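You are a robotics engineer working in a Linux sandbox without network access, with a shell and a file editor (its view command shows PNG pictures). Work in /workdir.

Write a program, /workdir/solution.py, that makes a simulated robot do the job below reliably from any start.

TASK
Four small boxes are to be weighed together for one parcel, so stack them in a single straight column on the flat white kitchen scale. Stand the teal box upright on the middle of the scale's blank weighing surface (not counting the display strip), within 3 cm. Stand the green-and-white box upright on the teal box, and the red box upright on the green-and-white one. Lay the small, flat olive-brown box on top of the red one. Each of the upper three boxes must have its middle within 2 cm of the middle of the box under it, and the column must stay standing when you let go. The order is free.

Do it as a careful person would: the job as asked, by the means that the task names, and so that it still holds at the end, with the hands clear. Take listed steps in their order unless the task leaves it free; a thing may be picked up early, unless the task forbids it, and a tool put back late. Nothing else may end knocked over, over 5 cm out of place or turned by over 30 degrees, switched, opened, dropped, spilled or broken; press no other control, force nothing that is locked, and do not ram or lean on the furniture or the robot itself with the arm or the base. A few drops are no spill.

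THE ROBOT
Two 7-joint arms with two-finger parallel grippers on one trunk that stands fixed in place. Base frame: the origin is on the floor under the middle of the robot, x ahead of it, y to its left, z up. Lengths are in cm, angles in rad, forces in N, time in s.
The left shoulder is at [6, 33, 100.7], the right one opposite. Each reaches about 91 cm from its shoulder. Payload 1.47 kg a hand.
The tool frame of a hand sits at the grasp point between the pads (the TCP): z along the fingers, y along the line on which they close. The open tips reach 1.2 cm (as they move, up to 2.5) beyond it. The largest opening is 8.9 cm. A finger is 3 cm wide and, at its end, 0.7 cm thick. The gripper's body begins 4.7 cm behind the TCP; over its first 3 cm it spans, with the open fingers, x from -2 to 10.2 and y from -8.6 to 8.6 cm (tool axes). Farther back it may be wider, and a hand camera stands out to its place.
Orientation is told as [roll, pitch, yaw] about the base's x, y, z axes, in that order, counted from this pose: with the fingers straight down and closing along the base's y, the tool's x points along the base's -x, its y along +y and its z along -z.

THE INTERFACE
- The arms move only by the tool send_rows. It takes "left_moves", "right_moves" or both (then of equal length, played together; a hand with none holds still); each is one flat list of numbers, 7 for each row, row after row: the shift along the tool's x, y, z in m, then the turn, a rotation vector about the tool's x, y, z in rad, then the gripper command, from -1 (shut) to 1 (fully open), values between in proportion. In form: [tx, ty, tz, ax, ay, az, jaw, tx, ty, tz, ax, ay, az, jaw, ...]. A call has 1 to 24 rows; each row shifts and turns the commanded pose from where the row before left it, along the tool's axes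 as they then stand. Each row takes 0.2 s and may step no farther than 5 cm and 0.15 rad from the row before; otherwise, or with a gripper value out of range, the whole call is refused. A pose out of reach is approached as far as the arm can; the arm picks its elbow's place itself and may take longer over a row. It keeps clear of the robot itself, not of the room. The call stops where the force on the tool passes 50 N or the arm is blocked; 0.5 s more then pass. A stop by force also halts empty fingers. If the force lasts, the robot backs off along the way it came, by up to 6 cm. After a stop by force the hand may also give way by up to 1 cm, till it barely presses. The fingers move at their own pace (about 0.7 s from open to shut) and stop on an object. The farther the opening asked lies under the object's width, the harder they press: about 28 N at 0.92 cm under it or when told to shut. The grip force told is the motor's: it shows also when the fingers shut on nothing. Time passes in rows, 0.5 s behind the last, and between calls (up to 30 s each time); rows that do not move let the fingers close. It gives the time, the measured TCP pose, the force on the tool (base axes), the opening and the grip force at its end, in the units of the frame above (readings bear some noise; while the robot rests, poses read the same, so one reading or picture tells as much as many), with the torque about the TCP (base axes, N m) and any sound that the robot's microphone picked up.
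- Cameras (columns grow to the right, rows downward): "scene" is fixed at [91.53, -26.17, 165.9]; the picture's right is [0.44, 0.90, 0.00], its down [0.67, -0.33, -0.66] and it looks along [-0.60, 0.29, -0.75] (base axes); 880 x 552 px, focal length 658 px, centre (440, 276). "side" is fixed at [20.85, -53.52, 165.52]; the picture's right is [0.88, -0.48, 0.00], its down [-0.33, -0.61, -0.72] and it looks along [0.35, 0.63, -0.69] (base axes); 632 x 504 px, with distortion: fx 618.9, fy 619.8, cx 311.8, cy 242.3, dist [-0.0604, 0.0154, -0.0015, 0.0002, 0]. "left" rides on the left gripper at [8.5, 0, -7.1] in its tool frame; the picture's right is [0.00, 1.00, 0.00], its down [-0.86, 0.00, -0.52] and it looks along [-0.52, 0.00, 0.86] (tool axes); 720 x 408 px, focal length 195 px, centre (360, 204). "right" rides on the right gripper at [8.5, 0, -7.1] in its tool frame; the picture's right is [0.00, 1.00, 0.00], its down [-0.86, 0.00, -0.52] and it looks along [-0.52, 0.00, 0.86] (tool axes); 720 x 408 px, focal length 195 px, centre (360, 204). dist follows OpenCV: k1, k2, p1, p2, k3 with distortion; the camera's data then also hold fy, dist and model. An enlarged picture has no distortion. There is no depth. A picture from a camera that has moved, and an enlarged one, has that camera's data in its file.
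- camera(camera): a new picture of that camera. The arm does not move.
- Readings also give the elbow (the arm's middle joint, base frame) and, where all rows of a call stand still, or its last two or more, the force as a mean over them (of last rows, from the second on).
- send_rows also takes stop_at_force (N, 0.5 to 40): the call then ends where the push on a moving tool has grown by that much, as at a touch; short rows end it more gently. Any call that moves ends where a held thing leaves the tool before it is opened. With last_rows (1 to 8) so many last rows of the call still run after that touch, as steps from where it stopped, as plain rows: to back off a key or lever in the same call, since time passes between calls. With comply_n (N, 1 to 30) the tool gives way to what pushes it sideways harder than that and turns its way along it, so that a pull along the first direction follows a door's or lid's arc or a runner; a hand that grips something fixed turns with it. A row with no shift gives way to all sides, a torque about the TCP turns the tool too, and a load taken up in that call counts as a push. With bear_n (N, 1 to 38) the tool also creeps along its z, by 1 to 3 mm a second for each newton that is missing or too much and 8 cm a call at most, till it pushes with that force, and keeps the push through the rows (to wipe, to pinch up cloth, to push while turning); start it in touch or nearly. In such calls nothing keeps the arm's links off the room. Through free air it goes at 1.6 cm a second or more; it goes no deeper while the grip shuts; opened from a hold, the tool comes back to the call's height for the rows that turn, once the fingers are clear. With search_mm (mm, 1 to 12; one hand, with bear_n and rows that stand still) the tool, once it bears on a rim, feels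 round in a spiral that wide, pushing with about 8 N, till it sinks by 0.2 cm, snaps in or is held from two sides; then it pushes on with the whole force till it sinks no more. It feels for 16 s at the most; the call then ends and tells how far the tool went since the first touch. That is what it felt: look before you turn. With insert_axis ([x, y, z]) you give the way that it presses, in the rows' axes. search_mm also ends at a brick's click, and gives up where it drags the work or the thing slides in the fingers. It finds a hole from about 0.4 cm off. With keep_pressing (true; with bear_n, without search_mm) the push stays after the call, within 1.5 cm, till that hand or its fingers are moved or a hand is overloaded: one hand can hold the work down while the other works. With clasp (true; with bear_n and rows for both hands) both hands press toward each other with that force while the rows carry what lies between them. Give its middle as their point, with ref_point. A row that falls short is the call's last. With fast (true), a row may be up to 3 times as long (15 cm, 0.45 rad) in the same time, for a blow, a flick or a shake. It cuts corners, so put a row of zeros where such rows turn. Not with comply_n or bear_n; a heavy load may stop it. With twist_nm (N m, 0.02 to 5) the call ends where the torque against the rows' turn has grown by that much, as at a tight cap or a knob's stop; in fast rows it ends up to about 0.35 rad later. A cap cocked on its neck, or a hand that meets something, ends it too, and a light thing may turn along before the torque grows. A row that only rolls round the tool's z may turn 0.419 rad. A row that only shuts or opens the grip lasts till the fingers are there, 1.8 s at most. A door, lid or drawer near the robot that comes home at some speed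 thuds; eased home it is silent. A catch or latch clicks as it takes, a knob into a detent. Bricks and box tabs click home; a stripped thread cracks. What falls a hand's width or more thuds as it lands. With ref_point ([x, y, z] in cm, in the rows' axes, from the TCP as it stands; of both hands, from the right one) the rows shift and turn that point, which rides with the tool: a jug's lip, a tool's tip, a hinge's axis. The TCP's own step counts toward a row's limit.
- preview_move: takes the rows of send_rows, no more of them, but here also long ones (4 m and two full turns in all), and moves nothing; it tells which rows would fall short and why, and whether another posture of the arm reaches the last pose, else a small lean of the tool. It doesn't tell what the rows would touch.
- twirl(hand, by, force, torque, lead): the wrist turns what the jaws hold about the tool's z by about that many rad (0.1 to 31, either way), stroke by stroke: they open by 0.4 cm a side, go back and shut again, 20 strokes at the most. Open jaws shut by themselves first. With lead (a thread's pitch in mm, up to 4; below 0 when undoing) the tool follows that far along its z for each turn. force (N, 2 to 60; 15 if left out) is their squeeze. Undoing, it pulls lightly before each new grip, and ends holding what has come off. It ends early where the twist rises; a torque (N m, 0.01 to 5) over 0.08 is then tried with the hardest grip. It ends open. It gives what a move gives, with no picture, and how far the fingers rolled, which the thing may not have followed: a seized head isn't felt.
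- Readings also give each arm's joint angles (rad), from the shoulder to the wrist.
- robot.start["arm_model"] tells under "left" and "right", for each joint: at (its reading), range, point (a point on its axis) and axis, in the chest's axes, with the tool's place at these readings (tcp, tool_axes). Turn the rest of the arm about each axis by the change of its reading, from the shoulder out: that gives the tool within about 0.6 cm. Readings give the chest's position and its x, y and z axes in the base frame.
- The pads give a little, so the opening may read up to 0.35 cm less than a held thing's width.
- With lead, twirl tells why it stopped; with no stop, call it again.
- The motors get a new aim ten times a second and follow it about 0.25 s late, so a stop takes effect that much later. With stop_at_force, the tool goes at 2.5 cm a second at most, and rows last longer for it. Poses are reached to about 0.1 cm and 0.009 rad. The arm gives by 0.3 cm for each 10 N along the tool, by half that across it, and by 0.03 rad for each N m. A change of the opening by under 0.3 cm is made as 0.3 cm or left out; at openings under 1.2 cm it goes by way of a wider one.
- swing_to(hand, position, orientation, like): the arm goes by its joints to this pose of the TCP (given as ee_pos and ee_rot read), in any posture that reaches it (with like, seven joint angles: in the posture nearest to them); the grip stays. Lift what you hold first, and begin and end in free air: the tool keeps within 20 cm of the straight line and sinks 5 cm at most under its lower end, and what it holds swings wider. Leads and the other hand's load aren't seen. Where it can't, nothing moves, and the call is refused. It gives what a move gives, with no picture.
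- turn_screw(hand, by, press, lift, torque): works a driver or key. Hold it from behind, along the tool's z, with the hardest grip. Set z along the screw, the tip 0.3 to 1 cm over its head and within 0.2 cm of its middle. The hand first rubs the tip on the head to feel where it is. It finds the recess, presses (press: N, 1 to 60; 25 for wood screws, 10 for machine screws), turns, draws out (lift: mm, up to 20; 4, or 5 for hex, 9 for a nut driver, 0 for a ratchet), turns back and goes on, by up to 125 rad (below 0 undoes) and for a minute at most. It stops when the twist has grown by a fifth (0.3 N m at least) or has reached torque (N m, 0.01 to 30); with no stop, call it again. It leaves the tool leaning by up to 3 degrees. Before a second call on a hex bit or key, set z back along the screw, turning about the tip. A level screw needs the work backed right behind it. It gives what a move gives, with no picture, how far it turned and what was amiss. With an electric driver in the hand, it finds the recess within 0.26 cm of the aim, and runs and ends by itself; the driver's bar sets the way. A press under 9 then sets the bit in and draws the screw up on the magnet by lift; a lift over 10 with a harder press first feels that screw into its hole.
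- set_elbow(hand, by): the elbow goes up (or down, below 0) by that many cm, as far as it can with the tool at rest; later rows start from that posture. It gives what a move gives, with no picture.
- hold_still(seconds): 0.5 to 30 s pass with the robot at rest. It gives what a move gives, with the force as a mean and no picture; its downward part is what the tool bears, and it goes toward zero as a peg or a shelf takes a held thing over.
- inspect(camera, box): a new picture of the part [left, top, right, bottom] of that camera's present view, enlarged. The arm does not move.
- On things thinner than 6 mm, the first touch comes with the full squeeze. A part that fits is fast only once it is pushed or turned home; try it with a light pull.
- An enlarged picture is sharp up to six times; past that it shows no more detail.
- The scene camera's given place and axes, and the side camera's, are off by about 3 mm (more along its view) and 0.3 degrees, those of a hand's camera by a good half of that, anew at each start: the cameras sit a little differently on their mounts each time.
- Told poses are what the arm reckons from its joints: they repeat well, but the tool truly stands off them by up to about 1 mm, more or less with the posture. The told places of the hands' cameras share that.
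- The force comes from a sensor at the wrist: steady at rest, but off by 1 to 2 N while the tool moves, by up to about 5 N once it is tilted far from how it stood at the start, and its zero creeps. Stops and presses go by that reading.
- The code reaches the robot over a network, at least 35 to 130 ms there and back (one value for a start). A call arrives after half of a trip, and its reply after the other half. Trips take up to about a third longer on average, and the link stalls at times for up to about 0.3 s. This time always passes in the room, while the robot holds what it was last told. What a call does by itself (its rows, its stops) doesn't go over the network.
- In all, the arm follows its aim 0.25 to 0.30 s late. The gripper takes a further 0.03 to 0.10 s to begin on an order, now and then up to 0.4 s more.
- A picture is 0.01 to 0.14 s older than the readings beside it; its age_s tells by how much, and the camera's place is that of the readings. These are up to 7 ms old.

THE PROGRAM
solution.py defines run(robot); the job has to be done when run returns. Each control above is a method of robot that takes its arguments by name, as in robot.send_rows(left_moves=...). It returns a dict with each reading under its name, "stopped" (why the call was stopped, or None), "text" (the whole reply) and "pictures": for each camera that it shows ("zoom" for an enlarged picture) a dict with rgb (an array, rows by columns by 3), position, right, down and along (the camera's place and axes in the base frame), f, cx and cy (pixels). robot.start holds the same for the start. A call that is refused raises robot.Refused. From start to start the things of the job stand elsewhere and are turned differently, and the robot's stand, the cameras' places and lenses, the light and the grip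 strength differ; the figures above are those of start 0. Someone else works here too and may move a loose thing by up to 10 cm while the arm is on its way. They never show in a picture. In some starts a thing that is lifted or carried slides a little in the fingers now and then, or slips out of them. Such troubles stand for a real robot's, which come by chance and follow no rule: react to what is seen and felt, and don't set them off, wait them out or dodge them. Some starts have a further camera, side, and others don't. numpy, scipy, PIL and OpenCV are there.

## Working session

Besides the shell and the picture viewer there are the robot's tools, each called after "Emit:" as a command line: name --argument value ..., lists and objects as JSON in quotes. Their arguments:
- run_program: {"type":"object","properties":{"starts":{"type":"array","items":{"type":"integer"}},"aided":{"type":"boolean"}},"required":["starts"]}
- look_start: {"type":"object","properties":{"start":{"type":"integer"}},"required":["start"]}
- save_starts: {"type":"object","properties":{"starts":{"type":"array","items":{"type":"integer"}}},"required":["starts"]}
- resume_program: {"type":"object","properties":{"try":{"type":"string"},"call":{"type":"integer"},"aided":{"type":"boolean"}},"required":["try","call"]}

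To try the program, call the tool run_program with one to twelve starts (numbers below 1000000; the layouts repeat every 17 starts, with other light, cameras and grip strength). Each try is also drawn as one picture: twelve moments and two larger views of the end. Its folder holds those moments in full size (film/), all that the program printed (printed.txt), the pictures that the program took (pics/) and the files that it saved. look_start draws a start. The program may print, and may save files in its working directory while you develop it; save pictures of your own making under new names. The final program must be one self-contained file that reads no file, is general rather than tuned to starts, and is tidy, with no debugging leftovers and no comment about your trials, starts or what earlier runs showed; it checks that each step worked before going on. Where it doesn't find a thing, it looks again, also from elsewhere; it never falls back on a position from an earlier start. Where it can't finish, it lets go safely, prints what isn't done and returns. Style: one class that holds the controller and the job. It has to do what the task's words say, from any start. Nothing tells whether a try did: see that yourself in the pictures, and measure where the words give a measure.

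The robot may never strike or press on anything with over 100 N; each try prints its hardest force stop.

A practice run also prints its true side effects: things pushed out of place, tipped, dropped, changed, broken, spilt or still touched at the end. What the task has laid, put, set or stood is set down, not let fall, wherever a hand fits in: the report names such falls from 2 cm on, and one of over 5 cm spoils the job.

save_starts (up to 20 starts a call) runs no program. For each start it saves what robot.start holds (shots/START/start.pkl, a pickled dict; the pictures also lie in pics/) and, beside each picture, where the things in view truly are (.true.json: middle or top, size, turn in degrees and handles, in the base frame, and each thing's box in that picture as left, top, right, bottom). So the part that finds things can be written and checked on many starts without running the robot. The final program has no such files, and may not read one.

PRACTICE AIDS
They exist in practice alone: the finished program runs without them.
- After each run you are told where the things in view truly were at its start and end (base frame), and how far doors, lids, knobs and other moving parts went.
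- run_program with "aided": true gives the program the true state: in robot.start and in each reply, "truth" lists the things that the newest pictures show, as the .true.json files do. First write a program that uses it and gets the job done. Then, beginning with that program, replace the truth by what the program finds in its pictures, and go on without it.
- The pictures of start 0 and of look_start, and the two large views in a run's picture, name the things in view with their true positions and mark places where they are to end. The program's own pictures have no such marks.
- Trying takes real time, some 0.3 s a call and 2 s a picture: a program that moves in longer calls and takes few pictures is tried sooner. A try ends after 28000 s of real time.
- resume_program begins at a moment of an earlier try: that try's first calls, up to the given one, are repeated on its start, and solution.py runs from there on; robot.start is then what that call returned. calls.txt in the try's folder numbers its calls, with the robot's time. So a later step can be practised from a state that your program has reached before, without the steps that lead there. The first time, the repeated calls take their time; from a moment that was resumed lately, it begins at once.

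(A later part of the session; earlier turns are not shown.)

```bash
cd /workdir; ls; ls dev; wc -l dev/src.py; sed -n 1,420p dev/src.py
```

```text
__pycache__
dev
dump.py
pics
runs
shots
solution.py
start0
collect.py
colors.py
data.py
f_green.png
f_olive.png
f_red.png
f_teal.png
fallen.py
kin.py
m0.png
m1.png
m2.png
masks.py
mk.sh
mont.py
moved.py
ov.py
p_head.py
p_see.py
rect.py
shim.py
slides.py
src.py
src_v1.py
t_fall.py
t_plan.py
t_see.py
tr.sh
1210 dev/src.py
"""Stack four small boxes in one column on the kitchen scale.

Lengths are in cm, angles in rad, poses are 4 x 4 matrices in the base frame.
A box's own axes are x along its length, y through its thickness and z toward its top.

The boxes are found by fitting cuboids to patches of their colours, the scale by matching
its top view. Each move is planned from what was last seen: which arm, how far the hand
leans to gain reach, and whether the box must first be stood up or brought nearer.
"""
import functools
import itertools
from types import SimpleNamespace as Record

import cv2
import numpy as np
from scipy.spatial.transform import Rotation

ORDER = ("teal", "green", "red", "olive")
SIZE = {"teal": np.array([7.5, 4.0, 7.5]), "green": np.array([8.5, 3.0, 7.0]),
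        "red": np.array([8.5, 3.0, 7.0]), "olive": np.array([7.5, 4.5, 2.5])}
# Hue and its tolerance in degrees, least saturation, greatest brightness (the counter's is 1).
COLOUR = {"teal": (179, 20, 0.17, 1.3), "green": (108, 26, 0.17, 1.5),
          "red": (345, 10, 0.22, 1.5), "olive": (48, 7.5, 0.27, 1.0)}
# Print that is not in the box's colour: the face's axis; the print's half width, lower edge and
# upper edge as shares of the face's half size; how densely it covers the face there.
BARCODE, LID = (0, 0.75, -0.88, -0.32, 1.0), (2, 1.0, 0.0, 1.0, 0.15)
PRINT = {"teal": [BARCODE, LID, (1, 0.45, -0.8, -0.1, 1.0), (1, 0.85, 0.2, 0.85, 0.25)],
         "green": [BARCODE, LID, (1, 1.0, -0.9, 0.6, 0.85)],
         "red": [BARCODE, LID, (1, 1.0, -1.0, -0.68, 0.9), (1, 0.85, 0.2, 0.85, 0.2)],
         "olive": [BARCODE, LID]}
# The scale about the middle of its blank surface, x toward the display.
SCALE = Record(height=1.8, back=-9.2, front=12.8, half_width=8.5, corner=1.8,
               display=(9.2, -3.0, 11.6, 3.0), button=(10.4, 5.5, 1.0))
# The part of the room that is searched for the things: lowest and highest corner.
WORKSPACE = np.array([[22.0, -48.0, 84.0], [92.0, 62.0, 125.0]])
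# Utensils hang over the left of the counter: the arms keep out of all beyond this corner.
RACK = np.array([35.0, 31.0, 139.5])

HANDS = ("left", "right")
CAMERA = np.array([8.5, 0.0, -7.1])      # a hand camera's place in the tool's axes
SIGHT = np.array([-0.52, 0.0, 0.86])     # and the way it looks
OPEN_VIEW = 0.86       # the share of its picture that lies above the gripper's body
FULL_OPENING = 8.9
WIDEST_GRIP = 7.6
SQUEEZE = 0.6          # how far the jaws are asked to close under a box's width
PALM = 4.7             # from the TCP back to the gripper's body
CLUTTER_HEIGHT = 7.5   # hand and load travel at least this far over the counter
TRAVEL_MARGIN = 2.5    # and this far from the boxes
MOST_MOVES = 30
INSET = 0.5

X, Y, Z = np.eye(3)
TOOL_AT_ZERO = np.diag([-1.0, 1.0, -1.0])     # the tool's axes at roll = pitch = yaw = 0
CAMERA_AHEAD = np.diag([1.0, -1.0, -1.0])     # fingers down, hand camera toward +x


def turn(axis, angle):
    return Rotation.from_rotvec(np.asarray(axis) * angle).as_matrix()


def make_pose(rotation, position):
    pose = np.eye(4)
    pose[:3, :3], pose[:3, 3] = rotation, position
    return pose


def apply(pose, points):
    return np.asarray(points) @ pose[:3, :3].T + pose[:3, 3]


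def shifted(pose, shift):
    return make_pose(pose[:3, :3], pose[:3, 3] + shift)


def nudged(pose, twist):
    """The pose shifted by twist[:3] and turned by twist[3:] about its own origin."""
    return make_pose(turn(twist[3:], 1.0) @ pose[:3, :3], pose[:3, 3] + twist[:3])


def twist_between(start, end):
    return np.r_[end[:3, 3] - start[:3, 3], Rotation.from_matrix(end[:3, :3] @ start[:3, :3].T).as_rotvec()]


def differ(a, b, distance, angle):
    twist = twist_between(a, b)
    return np.linalg.norm(twist[:3]) > distance or np.linalg.norm(twist[3:]) > angle


def unit(vectors):
    return vectors / np.maximum(np.linalg.norm(vectors, axis=-1, keepdims=True), 1e-9)


def wrap(angle):
    return (angle + np.pi) % (2 * np.pi) - np.pi


def lattice(*axes):
    return np.array(list(itertools.product(*axes)), float)


def half_height(name, pose):
    return np.abs(pose[2, :3]) @ SIZE[name] / 2


def up_axis(pose):
    """The box's own axis, with its sign, that points most nearly up."""
    k = np.abs(pose[2, :3]).argmax()
    return np.eye(3)[k] * np.sign(pose[2, k])


def levelled(pose):
    up = pose[:3, :3] @ up_axis(pose)
    return nudged(pose, np.r_[0, 0, 0, unit(np.cross(up, Z)) * np.arccos(min(up[2], 1))])


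def block_distance(points, pose, half):
    """Distance of points from a cuboid, below nought inside it."""
    excess = np.abs((points - pose[:3, 3]) @ pose[:3, :3]) - half
    return np.linalg.norm(np.maximum(excess, 0), axis=-1) + np.minimum(excess.max(-1), 0)


def corners(name):
    return lattice(*[(-0.5, 0.5)] * 3) * SIZE[name]


@functools.cache
def surface(name, cell, margin=0.0):
    """Points spread over a box's faces, and by a margin beyond their edges, with each face's axis."""
    points, faces = [], []
    for axis, sign in itertools.product(range(3), (1, -1)):
        spans = [np.arange(cell / 2, half + margin, cell) for half in SIZE[name] / 2]
        spans = [np.r_[-span, span] for span in spans]
        spans[axis] = [sign * SIZE[name][axis] / 2]
        points.append(lattice(*spans))
        faces.append(np.full(len(points[-1]), axis))
    return np.concatenate(points), np.concatenate(faces)


def ink(name, points, faces):
    """How densely a box is printed over in other colours at points on its faces."""
    spots, density = points / SIZE[name] * 2, np.zeros(faces.shape)
    for axis, width, low, high, cover in PRINT[name]:
        across = np.abs(spots[..., 1 if axis == 0 else 0])
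        density[(faces == axis) & (across < width) & (spots[..., 2] > low) & (spots[..., 2] < high + 1e-6)] = cover
    return density


# The ways in which a box can rest: upright, on its top, on an end or on a broad face;
# and those in which it can lean with one edge on the ground.
RESTS = [np.eye(3), turn(X, np.pi), turn(Y, np.pi / 2), turn(X, np.pi / 2)]
LEANS = [turn(axis, np.radians(angle)) @ rest for axis, rest in ((X, RESTS[0]), (Y, RESTS[0]), (Y, RESTS[3]))
         for angle in (20, 45, 70, 110, 135, 160)]
# The twists along which a fit may move a box.
FREE = np.eye(6)
LEVEL = FREE[[0, 1, 2, 5]]
ON_LEVEL = FREE[[0, 1, 5]]


class Stacker:
    """Drives the robot and does the job. A step that cannot go on raises RuntimeError."""

    def __init__(self, robot):
        self.robot = robot
        self.readings = robot.start
        self.fixed_cameras = [camera for camera in robot.start["pictures"] if camera not in HANDS]
        self.arms = {hand: self.measure_arm(hand) for hand in HANDS}
        self.aim = {hand: self.tcp(hand) for hand in HANDS}
        self.opening = {hand: FULL_OPENING for hand in HANDS}
        self.counter = WORKSPACE[0, 2] + 6     # a rough height until the boxes have shown it
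        self.counter_weight = 0.0
        self.scale = None                      # pose of the middle of the blank surface
        self.boxes = {}                        # name: pose, as last seen
        self.unseen = set(ORDER)
        self.unsettled = set()                 # boxes that may have fallen, till seen from near
        self.load = None                       # the held box: hand, name, pose in the tool, width
        self.column_yaw = None
        self.footholds = []                    # points that are known to lie on the counter
        self.clearing = None                   # map of the distance to the nearest clutter
        self.snags = []                        # unseen things that the fingers have met

    # ------------------------------------------------------------------ pictures

    def photograph(self, camera, around=None):
        """A new view; that of a fixed camera is enlarged about a point if one is given."""
        if around is None or camera in HANDS:
            return self.digest(camera, self.robot.camera(camera=camera)["pictures"][camera])
        whole = self.robot.start["pictures"][camera]
        local = np.array([whole["right"], whole["down"], whole["along"]]) @ (around - whole["position"])
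        middle = whole["f"] * local[:2] / local[2] + [whole["cx"], whole["cy"]]
        size = np.array(whole["rgb"].shape[1::-1])
        half = np.minimum(size / size[1] * 18 * whole["f"] / local[2], size / 2)
        middle = np.clip(middle, half, size - half)
        box = [int(edge) for edge in np.r_[middle - half, middle + half]]
        return self.digest(camera, self.robot.inspect(camera=camera, box=box)["pictures"]["zoom"])

    def digest(self, camera, picture):
        """White-balance a picture and find the patches of each box's colour in it."""
        rgb, f, cx, cy = picture["rgb"], picture["f"], picture["cx"], picture["cy"]
        if picture.get("dist") is not None:
            lens = np.array([[f, 0, cx - 0.5], [0, picture.get("fy", f), cy - 0.5], [0, 0, 1]])
            ideal = np.array([[f, 0, cx - 0.5], [0, f, cy - 0.5], [0, 0, 1]])
            rgb = cv2.undistort(rgb, lens, np.asarray(picture["dist"], float), None, ideal)
        if camera in HANDS:
            rgb = rgb[:int(OPEN_VIEW * len(rgb))]
        view = Record(camera=camera, origin=np.asarray(picture["position"], float), f=f, centre=np.array([cx, cy]),
                      axes=np.array([picture["right"], picture["down"], picture["along"]]))
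        rgb = cv2.GaussianBlur(rgb.astype(np.float32), (0, 0), 0.6)
        counter = self.sample(view, rgb, lattice(range(38, 76), range(-28, 32), [self.counter]))
        for pixels in (counter, rgb.reshape(-1, 3)[::37]):
            pale = pixels[(pixels.min(1) > 0.6 * pixels.max(1)) & (pixels.max(1) > 80)]
            if len(pale) > 100:
                rgb = rgb / np.median(pale, axis=0)
                break
        view.hsv = cv2.cvtColor(rgb, cv2.COLOR_RGB2HSV)
        h, s, v = cv2.split(view.hsv)
        view.masks = {name: ((np.abs((h - hue + 180) % 360 - 180) < tolerance) & (s > saturation)
                             & (s * v > 0.07) & (v < brightness)).astype(np.uint8)
                      for name, (hue, tolerance, saturation, brightness) in COLOUR.items()}
        view.patches = {name: self.find_patches(view, name) for name in ORDER}
        return view

    @staticmethod
    def sample(view, image, points, outside=0):
        """The image's values where the points appear in it."""
        local = (points - view.origin) @ view.axes.T
        pixels = view.f * local[..., :2] / np.maximum(local[..., 2:], 1e-3) + view.centre - 0.5
        grid = np.clip(pixels, -9, 9999).astype(np.float32).reshape(len(points), -1, 2)
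        values = cv2.remap(image.astype(np.float32), grid, None, cv2.INTER_LINEAR, borderValue=outside)
        return values.reshape(points.shape[:-1] + image.shape[2:])

    @staticmethod
    def rays(view, pixels):
        return unit(np.c_[(pixels + 0.5 - view.centre) / view.f, np.ones(len(pixels))]) @ view.axes

    def find_patches(self, view, name):
        """Rays through the insides and the outlines of the largest patches of a box's colour.

        An outline is left out where the picture ends or another box may be in front."""
        mask = view.masks[name]
        others = sum(cv2.erode(view.masks[other], np.ones((3, 3))) for other in ORDER if other != name)
        others[[0, -1]] = others[:, [0, -1]] = 1
        hidden = cv2.dilate(others, np.ones((9, 9)))
        closed = cv2.morphologyEx(mask, cv2.MORPH_CLOSE, np.ones((3, 3), np.uint8))
        contours = cv2.findContours(closed, cv2.RETR_EXTERNAL, cv2.CHAIN_APPROX_NONE)[0]
        patches = []
        for contour in sorted(contours, key=cv2.contourArea, reverse=True)[:8]:
            area = cv2.contourArea(contour)
            if area < 12:
                break
            stride = int(np.ceil(np.sqrt(area / 250)))
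            filled = cv2.drawContours(np.zeros_like(mask), [contour], 0, 1, cv2.FILLED) & mask
            inside = self.rays(view, np.argwhere(filled[::stride, ::stride])[:, ::-1] * stride)
            outline = contour[::stride, 0]
            outline = self.rays(view, outline[hidden[outline[:, 1], outline[:, 0]] == 0])
            if len(inside):
                patches.append(Record(inside=inside, weight=(stride / view.f) ** 2 * (inside @ view.axes[2]) ** 3,
                                      outline=outline, spacing=np.full(len(outline), stride / view.f)))
        return patches

    # ------------------------------------------------------------------ finding the boxes

    @staticmethod
    def trace(name, poses, origin, rays):
        """For each pose: the eye and the rays in the box's axes, and how far each ray
        passes outside the box's silhouette (below nought: inside)."""
        half = SIZE[name] / 2
        eye = (origin - poses[:, :3, 3])[:, None] @ poses[:, :3, :3]
        local = rays @ poses[:, :3, :3]
        reach = (np.abs(local[..., [1, 2, 0]]) * half[[2, 0, 1]]
                 + np.abs(local[..., [2, 0, 1]]) * half[[1, 2, 0]])
        gaps = (np.abs(np.cross(eye, local)) - reach) / np.sqrt(np.maximum(1 - local ** 2, 1e-6))
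        return eye, local, gaps.max(-1)

    def gaps(self, name, pose, view, rays):
        return self.trace(name, pose[None], view.origin, rays)[2][0]

    @staticmethod
    def solid_angles(eyes, points, faces):
        """How large a unit of area looks at points on a box's faces, from eyes in its axes."""
        sights, rows = eyes - points, np.arange(len(points))
        facing = sights[..., rows, faces] * np.sign(points[rows, faces])
        return np.maximum(facing, 0) / np.linalg.norm(sights, axis=-1) ** 3

    def match(self, name, view, poses):
        """How well a box at each pose accounts for its colour in the view, from 0 to 1."""
        patches = view.patches[name]
        if not patches:
            return np.zeros(len(poses))
        weight = np.concatenate([patch.weight for patch in patches])
        eye, local, gaps = self.trace(name, poses, view.origin,
                                      np.concatenate([patch.inside for patch in patches]))
        local = np.where(np.abs(local) < 1e-6, 1e-6, local)
        entry = (-np.sign(local) * SIZE[name] / 2 - eye) / local
        plausible = np.where(ink(name, eye + entry.max(-1, keepdims=True) * local, entry.argmax(-1)) > 0.5, 0.4, 1)
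        points, faces = surface(name, 0.5)
        expected = 0.25 * self.solid_angles(eye, points[::3], faces[::3]) @ (3 - 3 * ink(name, points, faces)[::3])
        slack = 0.1 + 0.006 * np.linalg.norm(eye, axis=2)
        found = (np.clip(1 - gaps / slack, 0, 1) * plausible) @ weight
        return found / (np.maximum(expected, found) + (gaps < 2.0) @ weight - found + 1e-9)

    def fit(self, name, views, pose, freedom):
        """Move a pose along the given twists till the box's silhouette follows the outlines.

        Outlines inside the silhouette (print, glare, something in front) count for little, as do
        views in which the box is half hidden. Every camera may stand a little off its told place."""
        seen = []
        for view in views:
            near = [patch for patch in view.patches[name]
                    if len(patch.outline) and np.mean(self.gaps(name, pose, view, patch.inside) < 1.5) > 0.3]
            if near:
                distance = np.linalg.norm(view.origin - pose[:3, 3])
                seen.append(Record(view=view, distance=distance, pixel=distance / view.f,
                                   outline=np.concatenate([patch.outline for patch in near]),
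                                   length=np.concatenate([patch.spacing for patch in near]) * distance))
        if not seen:
            return pose
        count = len(freedom)
        state = np.zeros(count + 3 * len(seen))
        for width in (1.2, 0.8, 0.5, 0.3, 0.15, 0.08):
            trust = np.array([self.match(name, s.view, nudged(pose, state[:count] @ freedom)[None])[0] for s in seen])
            trust = ((trust + 0.01) / (trust.max() + 0.01)) ** 3
            stiffness = np.r_[np.where(np.abs(freedom[:, :3]).any(1), 0.2, 8.0),
                              np.repeat(trust / [(0.15 + 0.005 * s.distance) ** 2 for s in seen], 3)]
            for _ in range(4):
                normal, slope = np.diag(stiffness), stiffness * state
                now = nudged(pose, state[:count] @ freedom)
                probes = np.array([now] + [nudged(now, 0.01 * twist) for twist in FREE])
                for k, s in enumerate(seen):
                    own = slice(count + 3 * k, count + 3 * k + 3)
                    gaps = self.trace(name, probes, s.view.origin + state[own], s.outline)[2] + INSET * s.pixel
                    change = (gaps[1:] - gaps[0]).T / 0.01
                    jacobian = np.zeros((len(s.outline), len(state)))
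                    jacobian[:, :count], jacobian[:, own] = change @ freedom.T, -change[:, :3]
                    scale = max(width, 1.5 * s.pixel) * np.where(gaps[0] > 0, 2.0, 1.0)
                    weight = trust[k] * s.length / (1 + (gaps[0] / scale) ** 2) ** 2 / (0.05 + s.pixel) ** 2
                    normal += jacobian.T @ (jacobian * weight[:, None])
                    slope += jacobian.T @ (weight * gaps[0])
                state -= np.linalg.solve(normal, slope)
        return nudged(pose, state[:count] @ freedom)

    def judge(self, name, views, pose):
        """A pose with its match in each view, the best of them, and their sum by the views' sharpness."""
        matches = np.array([self.match(name, view, pose[None])[0] for view in views])
        sharpness = [min(view.f / np.linalg.norm(view.origin - pose[:3, 3]) / 12, 1) for view in views]
        return Record(pose=pose, matches=matches, best=matches.max(), total=matches ** 2 @ sharpness)

    def seeds(self, name, views):
        """Places in the workspace at which the views agree on a patch of the box's colour."""
        sights = [(k, view.origin, unit(patch.weight @ patch.inside), patch.weight.sum())
                  for k, view in enumerate(views) for patch in view.patches[name][:4]]
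        places = [origin + ray * (z - origin[2]) / ray[2] for _, origin, ray, _ in sights
                  for z in np.arange(*WORKSPACE[:, 2]) if ray[2] < -0.05 and z < origin[2]]
        places = np.array([p for p in places if (p >= WORKSPACE[0]).all() and (p <= WORKSPACE[1]).all()])
        if not len(places):
            return []
        votes = np.zeros((len(views), len(places)))
        for k, origin, ray, angle in sights:
            area = angle * ((places - origin) ** 2).sum(1)
            miss = np.linalg.norm(np.cross(places - origin, ray), axis=1)
            votes[k] = np.maximum(votes[k], np.minimum(area / 25, 1) * np.exp(-(miss / 3) ** 2))
        votes, chosen = votes.sum(0) - 0.003 * np.abs(places[:, 2] - self.counter - 3), []
        while len(chosen) < 3 and votes.max() > 0.3:
            chosen.append(places[votes.argmax()])
            votes[np.linalg.norm(places - chosen[-1], axis=1) < 5] = 0
        return chosen

    def grounded(self, name, pose):
        """A level box, moved up or down onto the nearest thing that it could rest on."""
        heights = [self.counter] + [at[2, 3] + np.abs(at[2, :3]) @ half for at, half in self.blocks(without=name)
                                    if block_distance(np.r_[pose[:2, 3], at[2, 3]], at, half) < 0.5]
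        drops = np.array(heights) + half_height(name, pose) - pose[2, 3]
        return shifted(pose, drops[np.abs(drops).argmin()] * Z)

    def settle(self, name, views, pose):
        """Fit a level box, and put it down on what lies just under it."""
        pose = self.fit(name, views, pose, LEVEL)
        down = self.grounded(name, pose)
        if self.counter_weight and down[2, 3] > pose[2, 3] - 1.0:
            return self.fit(name, views, down, ON_LEVEL)
        return pose

    def guesses(self, name, views, places, attitudes, count):
        """The best of the rough poses about the places, one for each place and attitude."""
        options = []
        for place, attitude in itertools.product(places, attitudes):
            poses = np.array([make_pose(turn(Z, yaw) @ attitude, place - drop * Z)
                              for yaw in np.arange(0, 2 * np.pi, np.pi / 8) for drop in (0, 1.5)])
            scores = sum(self.match(name, view, poses) ** 2 for view in views)
            options.append((scores.max(), poses[scores.argmax()]))
        return [pose for _, pose in sorted(options, key=lambda option: -option[0])[:count]]

    def search(self, name, views, rests=RESTS):
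        """Look for a box anywhere in the workspace, resting on any of its faces."""
        found = [self.judge(name, views, self.settle(name, views, pose))
                 for pose in self.guesses(name, views, self.seeds(name, views), rests, 5)]
        return max(found, key=lambda f: f.total * (1.25 if f.pose[2, 2] > 0.9 else 1), default=None)

    def search_fallen(self, name, views):
        """Find a box that may lie or lean in any way, in close views from several sides."""
        rough = self.search(name, views)
        if rough is None:
            return None
        starts = self.guesses(name, views, [rough.pose[:3, 3] + 0.7 * Z], RESTS + LEANS, 10) + [rough.pose]
        loose = max((self.judge(name, views, self.fit(name, views, pose, FREE)) for pose in starts),
                    key=lambda found: found.total)
        pose = self.fit(name, views, self.read_print(name, views, loose.pose), FREE)
        if not differ(pose, levelled(pose), 1.0, 0.1):
            pose = self.settle(name, views, levelled(pose))
        return self.judge(name, views, pose)

    def read_print(self, name, views, pose):
        """Of the poses in which a box fills about the same room, the one that its print speaks for."""
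        points, faces = surface(name, 0.25)
        misfit, poses = [], []
        for quarters in range(0, 4, 1 if SIZE[name][0] == SIZE[name][2] else 2):
            poses.append(pose @ make_pose(turn(Y, quarters * np.pi / 2), 0))
            spots, error, area = apply(poses[-1], points), 0.0, 1e-9
            for view in views:
                colour = self.sample(view, view.masks[name], spots, outside=-9)
                weight = self.solid_angles(apply(np.linalg.inv(poses[-1]), view.origin), points, faces) * view.f ** 2
```

```bash
cd /workdir; sed -n 420,830p dev/src.py
```

```text
                weight = self.solid_angles(apply(np.linalg.inv(poses[-1]), view.origin), points, faces) * view.f ** 2
                weight *= (colour >= 0) * self.match(name, view, np.array([pose]))[0] ** 2
                error, area = error + weight @ (1 - colour - ink(name, points, faces)) ** 2, area + weight.sum()
            misfit.append(error / area - 0.005 * poses[-1][2, 2])
        self.misfit = misfit
        return poses[int(np.argmin(misfit))]

    def has_moved(self, name, views, kept, found):
        """Whether a view shows a box clearly elsewhere, by more than its camera may be off."""
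        for view, gain in zip(views, found.matches - kept.matches):
            shift = self.gaps(name, kept.pose, view, unit(apply(found.pose, corners(name)) - view.origin)).max()
            if gain > 0.12 and shift > 0.35 + 0.013 * np.linalg.norm(view.origin - kept.pose[:3, 3]):
                return found.total > 1.2 * kept.total and found.best > 0.33
        return False

    def update_box(self, name, views):
        """Look for a box afresh, and take over its new pose if it has been moved."""
        found = self.search(name, views)
        kept = self.judge(name, views, self.boxes[name]) if name in self.boxes else None
        if found and (self.has_moved(name, views, kept, found) if kept else found.best > 0.45):
            self.boxes[name] = found.pose
            self.unseen.discard(name)
            if found.pose[2, 2] < 0.9 or found.best < 0.5:
                self.unsettled.add(name)
        elif kept and kept.best > 0.15:
            self.unseen.discard(name)
        else:
            self.unseen.add(name)

    def memorise_load(self, view):
        """Note where the held box shows its colour, to tell later how it has slid."""
        load = self.load
        pose = self.tcp(load.hand) @ load.pose
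        points, faces = surface(load.name, 0.15, margin=0.45)
        weight = self.solid_angles(apply(np.linalg.inv(pose), view.origin), points, faces)
        colour = self.sample(view, view.masks[load.name], apply(pose, points), outside=-9)
        keep = np.flatnonzero((weight > 0) & (colour >= 0))
        keep = keep[::len(keep) // 1200 + 1]
        load.looks = Record(points=points[keep], colour=colour[keep], weight=weight[keep] / weight[keep].sum())

    def track_load(self, view):
        """Find where the held box now lies between the fingers, by its looks."""
        load, looks = self.load, self.load.looks
        mask = cv2.GaussianBlur(view.masks[load.name].astype(np.float32), (0, 0), 1.0)
        steps = lattice(np.arange(-10, 11), np.arange(-2, 13), np.arange(-3, 4))
        best = np.zeros(3)
        for size in (1, 0.4, 0.2, 0.1):
            slides = best + steps * size * [0.35, 0.35, 0.08]
            poses = np.array([self.tcp(load.hand) @ nudged(load.pose, np.array([x, 0, z, 0, tilt, 0]))
                              for x, z, tilt in slides])
            colour = self.sample(view, mask, looks.points @ poses[:, :3, :3].transpose(0, 2, 1) + poses[:, None, :3, 3], -9)
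            costs = (np.where(colour < 0, 0.2, np.abs(colour - looks.colour)) @ looks.weight
                     + np.abs(slides) @ [0.003, 0.003, 0.03])
            best, steps = slides[costs.argmin()], lattice(*[range(-3, 4)] * 3)
        self.track_cost = costs.min()
        return nudged(load.pose, np.array([best[0], 0, best[1], 0, best[2], 0]))

    # ------------------------------------------------------------------ finding the scale

    @staticmethod
    def relief(grey):
        """Local contrast of a top view, evened out so that faint edges count like strong ones."""
        shade = np.log(np.maximum(grey, 0.05))
        return np.tanh((cv2.GaussianBlur(shade, (0, 0), 0.7) - cv2.GaussianBlur(shade, (0, 0), 2.0)) / 0.03)

    def scale_template(self, yaw, cell):
        gx, gy = np.meshgrid(*[np.arange(-48, 49) * cell] * 2, indexing="ij")
        x, y = gx * np.cos(yaw) + gy * np.sin(yaw), gy * np.cos(yaw) - gx * np.sin(yaw)
        dx = np.maximum(x - SCALE.front, SCALE.back - x) + SCALE.corner
        dy = np.abs(y) - SCALE.half_width + SCALE.corner
        grey = np.where(np.hypot(np.maximum(dx, 0), np.maximum(dy, 0)) < SCALE.corner, 1.0, 0.85)
        x0, y0, x1, y1 = SCALE.display
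        grey[(x > x0) & (x < x1) & (y > y0) & (y < y1)] = 0.7
        grey[np.hypot(x - SCALE.button[0], y - SCALE.button[1]) < SCALE.button[2]] = 0.3
        strip = (x > x0 - 1) & (x < x1 + 0.5) & (np.abs(y) < SCALE.half_width - 1)
        template = self.relief(grey) * np.where(strip, 2, 1)
        return (template / np.abs(template).sum()).astype(np.float32)

    @staticmethod
    def plane(height, cell):
        xs, ys = (np.arange(low, high, cell) for low, high in WORKSPACE.T[:2])
        return np.stack(np.meshgrid(xs, ys, [height], indexing="ij"), -1)[:, :, 0]

    def update_scale(self, views):
        """Match the scale's outline, display and button in top views of the counter."""
        cell = 1 / 3
        grid = self.plane(self.counter + SCALE.height, cell)
        reliefs = []
        for view in views:
            _, s, v = cv2.split(self.sample(view, view.hsv, grid))
            usable = cv2.erode(((v > 0) & (s < 0.3)).astype(np.uint8), np.ones((3, 3)))
            reliefs.append(cv2.copyMakeBorder(self.relief(v) * usable, *[48] * 4, cv2.BORDER_CONSTANT))

        def best(yaws):
            options = []
            for yaw in yaws:
                response = cv2.matchTemplate(sum(reliefs), self.scale_template(yaw, cell), cv2.TM_CCORR)
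                options.append((response.max(), yaw, np.unravel_index(response.argmax(), response.shape)))
            return max(options)

        yaw = best(np.radians(np.arange(0, 360, 5)))[1]
        _, yaw, (i, j) = best(yaw + np.radians(np.arange(-3, 4)))
        template = self.scale_template(yaw, cell)
        support = [(relief[i:i + 97, j:j + 97] * template).sum() for relief in reliefs]
        if max(support) > 0.33:
            self.scale = make_pose(turn(Z, yaw), grid[i, j])

    def map_clutter(self, views):
        """Note how far each place on the counter lies from the nearest thing that is not a box."""
        grid = self.plane(self.counter, 0.5)
        odd = seen = 0
        for view in views:
            _, s, v = cv2.split(self.sample(view, view.hsv, grid))
            marks = (s > 0.16) | (v < 0.55) | (v < 0.8 * cv2.blur(v, (5, 5)))
            valid = v > 0
            for name, pose in self.boxes.items():
                rays = unit(grid - view.origin).reshape(-1, 3)
                valid &= self.gaps(name, pose, view, rays).reshape(v.shape) > 1.0
            odd = odd + (cv2.dilate((marks & valid).astype(np.uint8), np.ones((3, 3))) & valid)
            seen = seen + valid
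        self.clearing = 0.5 * cv2.distanceTransform((odd <= 0.6 * seen).astype(np.uint8), cv2.DIST_L2, 3)

    def clutter_distance(self, points):
        cells = np.round((points[:, :2] - WORKSPACE[0, :2]) / 0.5).astype(int)
        return self.clearing[tuple(np.clip(cells, 0, np.array(self.clearing.shape) - 1).T)]

    # ------------------------------------------------------------------ keeping track

    def look(self, hands, around=None):
        """Take new pictures and bring the boxes and the scale up to date."""
        views = [self.photograph(camera, around) for camera in list(hands) + self.fixed_cameras]
        self.take_in(views)
        return views

    def take_in(self, views):
        if not self.counter_weight:
            self.find_counter(views)
        if self.counter_weight:
            self.update_scale(views)
        for name in ORDER:
            if not self.load or name != self.load.name:
                self.update_box(name, views)

    def find_counter(self, views):
        found = {name: self.search(name, views, RESTS[:1]) for name in ORDER}
        feet = [f.pose[2, 3] - SIZE[name][2] / 2 for name, f in found.items() if f and f.best > 0.45]
        if len(feet) >= 2:
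            self.counter, self.counter_weight = float(np.median(feet)), 0.3

    def survey(self, views, needed):
        """Make sure of the scale and the needed boxes, looking from other places if need be."""
        lookouts = [("right", (40, -12)), ("left", (40, 14)), ("right", (54, -28)),
                    ("left", (56, 12)), ("right", (54, -4)), ("left", (38, 38))]
        for hand, place in lookouts + [(None, None)]:
            missing = sorted(self.unseen & set(needed)) + ["scale"] * (self.scale is None)
            if not missing:
                return views
            if hand is None:
                raise RuntimeError("not found: " + ", ".join(missing))
            print("Looking from elsewhere for:", ", ".join(missing))
            if self.watch_from(hand, place):
                views = [view for view in views if view.f < 300][-2:] + self.look([hand])
                self.take_in(views)

    def watch_from(self, hand, place):
        """Bring a hand's camera over a place, as high as the room and the arm allow."""
        self.park(self.other(hand))
        for height, heading in itertools.product((26, 20, 14), np.radians([120, -120, 0])):
            toward = np.asarray(place) - self.arms[hand].shoulder[:2]
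            rotation = turn(Z, np.arctan2(toward[1], toward[0]) + heading) @ turn(Y, -0.4) @ CAMERA_AHEAD
            tool = self.above(hand, make_pose(rotation, [*place, self.counter + height]))
            if np.isfinite(self.strain(hand, tool[None])[0]) and self.travel(hand, tool):
                return True
        return False

    def resting_on(self, name):
        """The other boxes that lie on this one."""
        return self.in_the_way(name, self.boxes[name], 0.0, above_only=True)

    def in_the_way(self, name, pose, margin, above_only=False):
        """The boxes, other than the named one, that take up the room at or over a pose of it."""
        found = []
        for other, where in self.boxes.items():
            floor = pose[2, 3] + 1 if above_only else pose[2, 3] - half_height(name, pose)
            if other == name or (self.load and other == self.load.name) or where[2, 3] < floor:
                continue
            points = apply(where, lattice(*[np.linspace(-0.45, 0.45, 5)] * 3) * SIZE[other])
            points[:, 2] = pose[2, 3]
            if block_distance(points, pose, SIZE[name] / 2).min() < margin:
                found.append(other)
        return found

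    def place_in_column(self, name, yaw=None):
        """The pose that a box is to have, going by the scale or the box under it."""
        level = ORDER.index(name)
        if level == 0:
            return make_pose(turn(Z, self.column_yaw if yaw is None else yaw),
                             self.scale[:3, 3] + SIZE[name][2] / 2 * Z)
        below = ORDER[level - 1]
        return shifted(levelled(self.boxes[below]), (SIZE[below][2] + SIZE[name][2]) / 2 * Z)

    def levels_built(self):
        """How many boxes, from the scale up, stand as they should."""
        for level, name in enumerate(ORDER):
            if self.scale is None or name not in self.boxes or (self.load and self.load.name == name):
                return level
            pose, goal = self.boxes[name], self.place_in_column(name, 0.0)
            off = (pose[:3, 3] - goal[:3, 3]) @ goal[:3, :3]
            centred = np.hypot(*off[:2]) < 2.0 if level == 0 else abs(off[0]) < 1.4 and abs(off[1]) < 0.9
            if not (centred and abs(off[2]) < 1.2 and pose[2, 2] > 0.98):
                return level
        return len(ORDER)

    # ------------------------------------------------------------------ reach and room

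    def measure_arm(self, hand):
        start = self.robot.start
        model = start["arm_model"][hand]
        points, axis = np.array(model["point"]), np.array(model["tool_axes"])[2]
        back = np.array(model["tcp"]) - points[5]
        return Record(shoulder=start["chest position"] + points[1] @ np.array(start["chest axes"]),
                      upper=np.linalg.norm(points[3] - points[1]), fore=np.linalg.norm(points[4] - points[3]),
                      depth=back @ axis, offset=np.linalg.norm(np.cross(back, axis)))

    def posture(self, hand, tools):
        """The wrist and the elbow for each tool pose, the arm's stretch and the last joint's angle."""
        arm, fingers = self.arms[hand], tools[:, :3, 2]
        flange = tools[:, :3, 3] - arm.depth * fingers
        inward = unit(np.cross(fingers, np.cross(arm.shoulder - flange, fingers)))
        wrist = flange + arm.offset * inward
        length = np.linalg.norm(wrist - arm.shoulder, axis=1, keepdims=True)
        line = unit(wrist - arm.shoulder)
        along = np.minimum((length ** 2 + arm.upper ** 2 - arm.fore ** 2) / (2 * length), arm.upper)
        elbow = (arm.shoulder + line * along
                 + unit(Z - line * line[:, 2:]) * np.sqrt(np.maximum(arm.upper ** 2 - along ** 2, 0)))
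        return Record(flange=flange, wrist=wrist, elbow=elbow, stretch=length[:, 0] / (arm.upper + arm.fore),
                      roll=np.arccos(np.clip(-(inward * tools[:, :3, 0]).sum(1), -1, 1)))

    def strain(self, hand, tools):
        """What each tool pose costs the arm; infinite if out of reach or among the utensils."""
        arm = self.posture(hand, tools)
        joints = np.stack([arm.flange, arm.wrist, (arm.wrist + arm.elbow) / 2 + 4 * Z], 1)
        headroom = np.linalg.norm(np.maximum(RACK - joints, 0), axis=2).min(1) - 5.5
        cost = 12 * np.maximum(arm.stretch - 0.9, 0) + 6 * np.maximum(0.5 - arm.stretch, 0) + (arm.roll / 3) ** 4
        possible = (arm.stretch < 0.985) & (arm.stretch > 0.33) & (arm.roll < 2.75) & (headroom > 0)
        return np.where(possible, cost, np.inf)

    @staticmethod
    def finger_reach(opening):
        return np.interp(opening, [3.0, 4.9, 6.5, 8.9], [2.5, 2.3, 1.95, 1.2])

    def hand_spheres(self, opening):
        """Balls (x, y, z, radius) in the tool's axes that fill out the hand, the fingertips first."""
        tip, pad, knuckle = self.finger_reach(opening), opening / 2, 4.6 + 0.36 * opening
        half = [(x, pad + 0.4, tip - 0.4, 0.45) for x in (-1.2, 1.2)]
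        half += [(x, pad + 0.75, tip - back, 0.75) for x in (-0.9, 0.9) for back in (1.7, 3.2)]
        half += [(0, pad + 0.9, tip - 4.5, 1.1), (0, (pad + 0.9 + knuckle) / 2, tip - 6, 1.1),
                 (0, knuckle, tip - 7.5, 1.1), (0, 3, -6.9, 2.3), (0, 2, -10.5, 3.3), (0, 1.3, -14, 4)]
        middle = [(0, 0, -6.9, 2.3), (-4.3, 0, -10, 2.4), (9.2, 0, -8.3, 2), (6, 0, -10.5, 1),
                  (0, 0, -18, 4.2), (0, 0, -23, 5.5)]
        return np.array([(x, side * y, z, r) for x, y, z, r in half for side in (-1, 1)] + middle)

    def outline(self, hand, tools, opening, load=None):
        """Centres (one set for each tool pose) and radii of balls round hand, load and forearm."""
        spheres = self.hand_spheres(opening)
        if load:
            points = apply(load.pose, lattice(*[(-0.5, 0, 0.5)] * 3) * SIZE[load.name])
            spheres = np.r_[spheres, np.c_[points, np.zeros(len(points))]]
        centres = spheres[:, :3] @ tools[:, :3, :3].transpose(0, 2, 1) + tools[:, None, :3, 3]
        arm = self.posture(hand, tools)
        forearm = np.stack([arm.wrist + share * (arm.elbow - arm.wrist) for share in (0, 0.2, 0.4, 0.6)], 1)
        return np.concatenate([centres, forearm], 1), np.r_[spheres[:, 3], [6.5] * 4]

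    def blocks(self, without=None, boxes=None):
        """The known things on the counter, each as a cuboid's pose and half size."""
        held = self.load.name if self.load else None
        found = [(pose, SIZE[name] / 2) for name, pose in (self.boxes if boxes is None else boxes).items()
                 if name not in (without, held)]
        if self.scale is not None:
            middle = apply(self.scale, [(SCALE.front + SCALE.back) / 2, 0, -SCALE.height / 2])
            found.append((make_pose(self.scale[:3, :3], middle),
                          np.array([(SCALE.front - SCALE.back) / 2, SCALE.half_width, SCALE.height / 2])))
        return found

    @staticmethod
    def room(centres, radii, blocks):
        """For each set of balls, its least distance from the cuboids."""
        gaps = [(block_distance(centres, pose, half) - radii).min(-1) for pose, half in blocks]
        return np.min(gaps + [np.full(centres.shape[:-2], np.inf)], axis=0)

    def travel_heights(self, hand, tools, opening, load, blocks):
        """For each tool pose, the least height at which hand and load are free to move about."""
        centres, radii = self.outline(hand, tools, opening, load)
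        floor = self.counter + CLUTTER_HEIGHT - (centres[..., 2] - radii).min(1)
        rises = floor[:, None] + np.arange(0, 36, 0.5)
        raised = centres[:, None] + rises[..., None, None] * Z
        blocked = self.room(raised, radii, blocks) < TRAVEL_MARGIN
        steps = np.where(blocked.any(1), blocked.shape[1] - blocked[:, ::-1].argmax(1), 0)
        return tools[:, 2, 3] + floor + 0.5 * steps

    def above(self, hand, tool, opening=None, load=None, blocks=None):
        """The lowest pose at or straight over this one from which the hand may travel."""
        height = self.travel_heights(hand, tool[None], opening or self.opening[hand], load,
                                     self.blocks() if blocks is None else blocks)[0]
        return shifted(tool, max(height - tool[2, 3], 0) * Z)

    def route(self, hand, start, end, opening, load):
        """A way between two poses: an arc about the shoulder that rises over what is in the way."""
        shoulder = self.arms[hand].shoulder

        def polar(pose):
            x, y = pose[:2, 3] - shoulder[:2]
            heading, roll, lean = Rotation.from_matrix(pose[:3, :3] @ CAMERA_AHEAD).as_euler("ZXY")
            return np.array([np.arctan2(y, x), np.hypot(x, y), wrap(heading - np.arctan2(y, x)), roll, lean])

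        first, last = polar(start), polar(end)
        extent = np.abs(last - first) @ [max(first[1], last[1]), 1, 10, 10, 10]
        shares = np.linspace(0, 1, int(extent / 2) + 2)
        options = []
        for pull, slope in itertools.product((0, 8, 16, 24) if extent > 12 else (0,), (0.8, 4.0)):
            bearing, radius, heading, roll, lean = (first + shares[:, None] * (last - first)).T
            radius = np.maximum(radius - pull * np.sin(np.pi * shares), np.minimum(radius, 30))
            tools = np.tile(np.eye(4), (len(shares), 1, 1))
            tools[:, :3, :3] = (Rotation.from_euler("ZXY", np.c_[heading + bearing, roll, lean]).as_matrix()
                                @ CAMERA_AHEAD)
            tools[:, :3, 3] = shoulder + radius[:, None] * np.c_[np.cos(bearing), np.sin(bearing), 0 * bearing]
            heights = self.travel_heights(hand, tools, opening, load, self.blocks())
            heights = np.max([heights, np.r_[heights[1:], 0], np.r_[0, heights[:-1]]], axis=0)
            heights[[0, -1]] = np.maximum(heights[[0, -1]], [start[2, 3], end[2, 3]])
            apart = np.abs(shares[:, None] - shares) * extent
            tools[:, 2, 3] = (heights - slope * apart).max(1)
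            path = np.concatenate([start[None], tools, end[None]])
            awkward = np.isinf(self.strain(hand, tools)).sum()
            length = np.linalg.norm(np.diff(path[:, :3, 3], axis=0), axis=1).sum()
            options.append((100 * awkward + length + (pull if load else 0), list(path[1:])))
        return [path for _, path in sorted(options, key=lambda option: option[0])]

    # ------------------------------------------------------------------ moving

    @staticmethod
    def other(hand):
        return HANDS[1 - HANDS.index(hand)]

    def tcp(self, hand):
        rotation = Rotation.from_euler("xyz", self.readings[hand + "_ee_rot"]).as_matrix()
        return make_pose(rotation @ TOOL_AT_ZERO, self.readings[hand + "_ee_pos"])

    def rows(self, hand, poses):
        rows, jaw = [], float(np.clip(2 * self.opening[hand] / FULL_OPENING - 1, -1, 1))
        for before, after in zip([self.aim[hand]] + poses, poses):
            step = np.linalg.inv(before) @ after
            rows += [*step[:3, 3] / 100, *Rotation.from_matrix(step[:3, :3]).as_rotvec(), jaw]
        return {hand + "_moves": [float(value) for value in rows]}

    @staticmethod
    def paced(path, step, ease):
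        """Poses along a path, a row apart, that start and end gently if asked to."""
        twists = np.array([twist_between(a, b) for a, b in zip(path, path[1:])])
        lengths = np.maximum(np.linalg.norm(twists[:, :3], axis=1) / step,
                             np.linalg.norm(twists[:, 3:], axis=1) / 0.14) + 1e-9
        marks = np.r_[0, np.cumsum(lengths)]
        count = int(np.ceil(marks[-1] + 1.9 * ease))
        speeds = np.minimum(np.minimum(np.arange(1, count + 1), np.arange(count, 0, -1)), 3 if ease else 1)
        poses = []
        for mark in np.cumsum(speeds) / speeds.sum() * marks[-1]:
            k = min(np.searchsorted(marks, mark) - 1, len(lengths) - 1)
            poses.append(nudged(path[k], twists[k] * (mark - marks[k]) / lengths[k]))
        return poses

    def follow(self, hand, path, step, force=None):
        """Move through the poses; False if a touch, a slip or anything else ends it early."""
        poses = self.paced([self.aim[hand]] + path, step, ease=force is None)
        guard = {} if force is None else {"stop_at_force": force}
        for k in range(0, len(poses), 24):
            self.readings = self.robot.send_rows(**self.rows(hand, poses[k:k + 24]), **guard)
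            self.aim[hand] = poses[k:k + 24][-1]
            if self.readings["stopped"] or differ(self.aim[hand], self.tcp(hand), 0.6, 0.06):
                self.aim[hand] = self.tcp(hand)
                return False
        return True

    def reachable(self, hand, path):
        """Ask the robot whether it could follow a path to its end."""
        picks = np.unique(np.linspace(0, len(path) - 1, 24).round().astype(int))
        try:
            return "short" not in self.robot.preview_move(**self.rows(hand, [path[k] for k in picks]))["text"]
        except self.robot.Refused:
            return False

    def travel(self, hand, end):
        load = self.load if self.load and self.load.hand == hand else None
        for path in self.route(hand, self.aim[hand], end, self.opening[hand], load)[:4]:
            if self.reachable(hand, path):
                return self.follow(hand, path, 3.0 if load else 4.5)
        return False

    def set_jaws(self, hand, opening):
        if abs(opening - self.opening[hand]) > 0.01:
            self.opening[hand] = opening
            self.readings = self.robot.send_rows(**self.rows(hand, [self.aim[hand]]))

    def park(self, hand):
        """Take a hand out to its own side, clear of the counter and of the other arm."""
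        arm = self.arms[hand]
        side = np.sign(arm.shoulder[1])
        rotation = turn(Z, side * 0.8 - side * 2.2) @ CAMERA_AHEAD
        place = arm.shoulder + [32 * np.cos(0.8), side * 32 * np.sin(0.8), 7]
        if np.linalg.norm(self.aim[hand][:2, 3] - place[:2]) > 6:
            self.travel(hand, make_pose(rotation, place))

    # ------------------------------------------------------------------ planning
```

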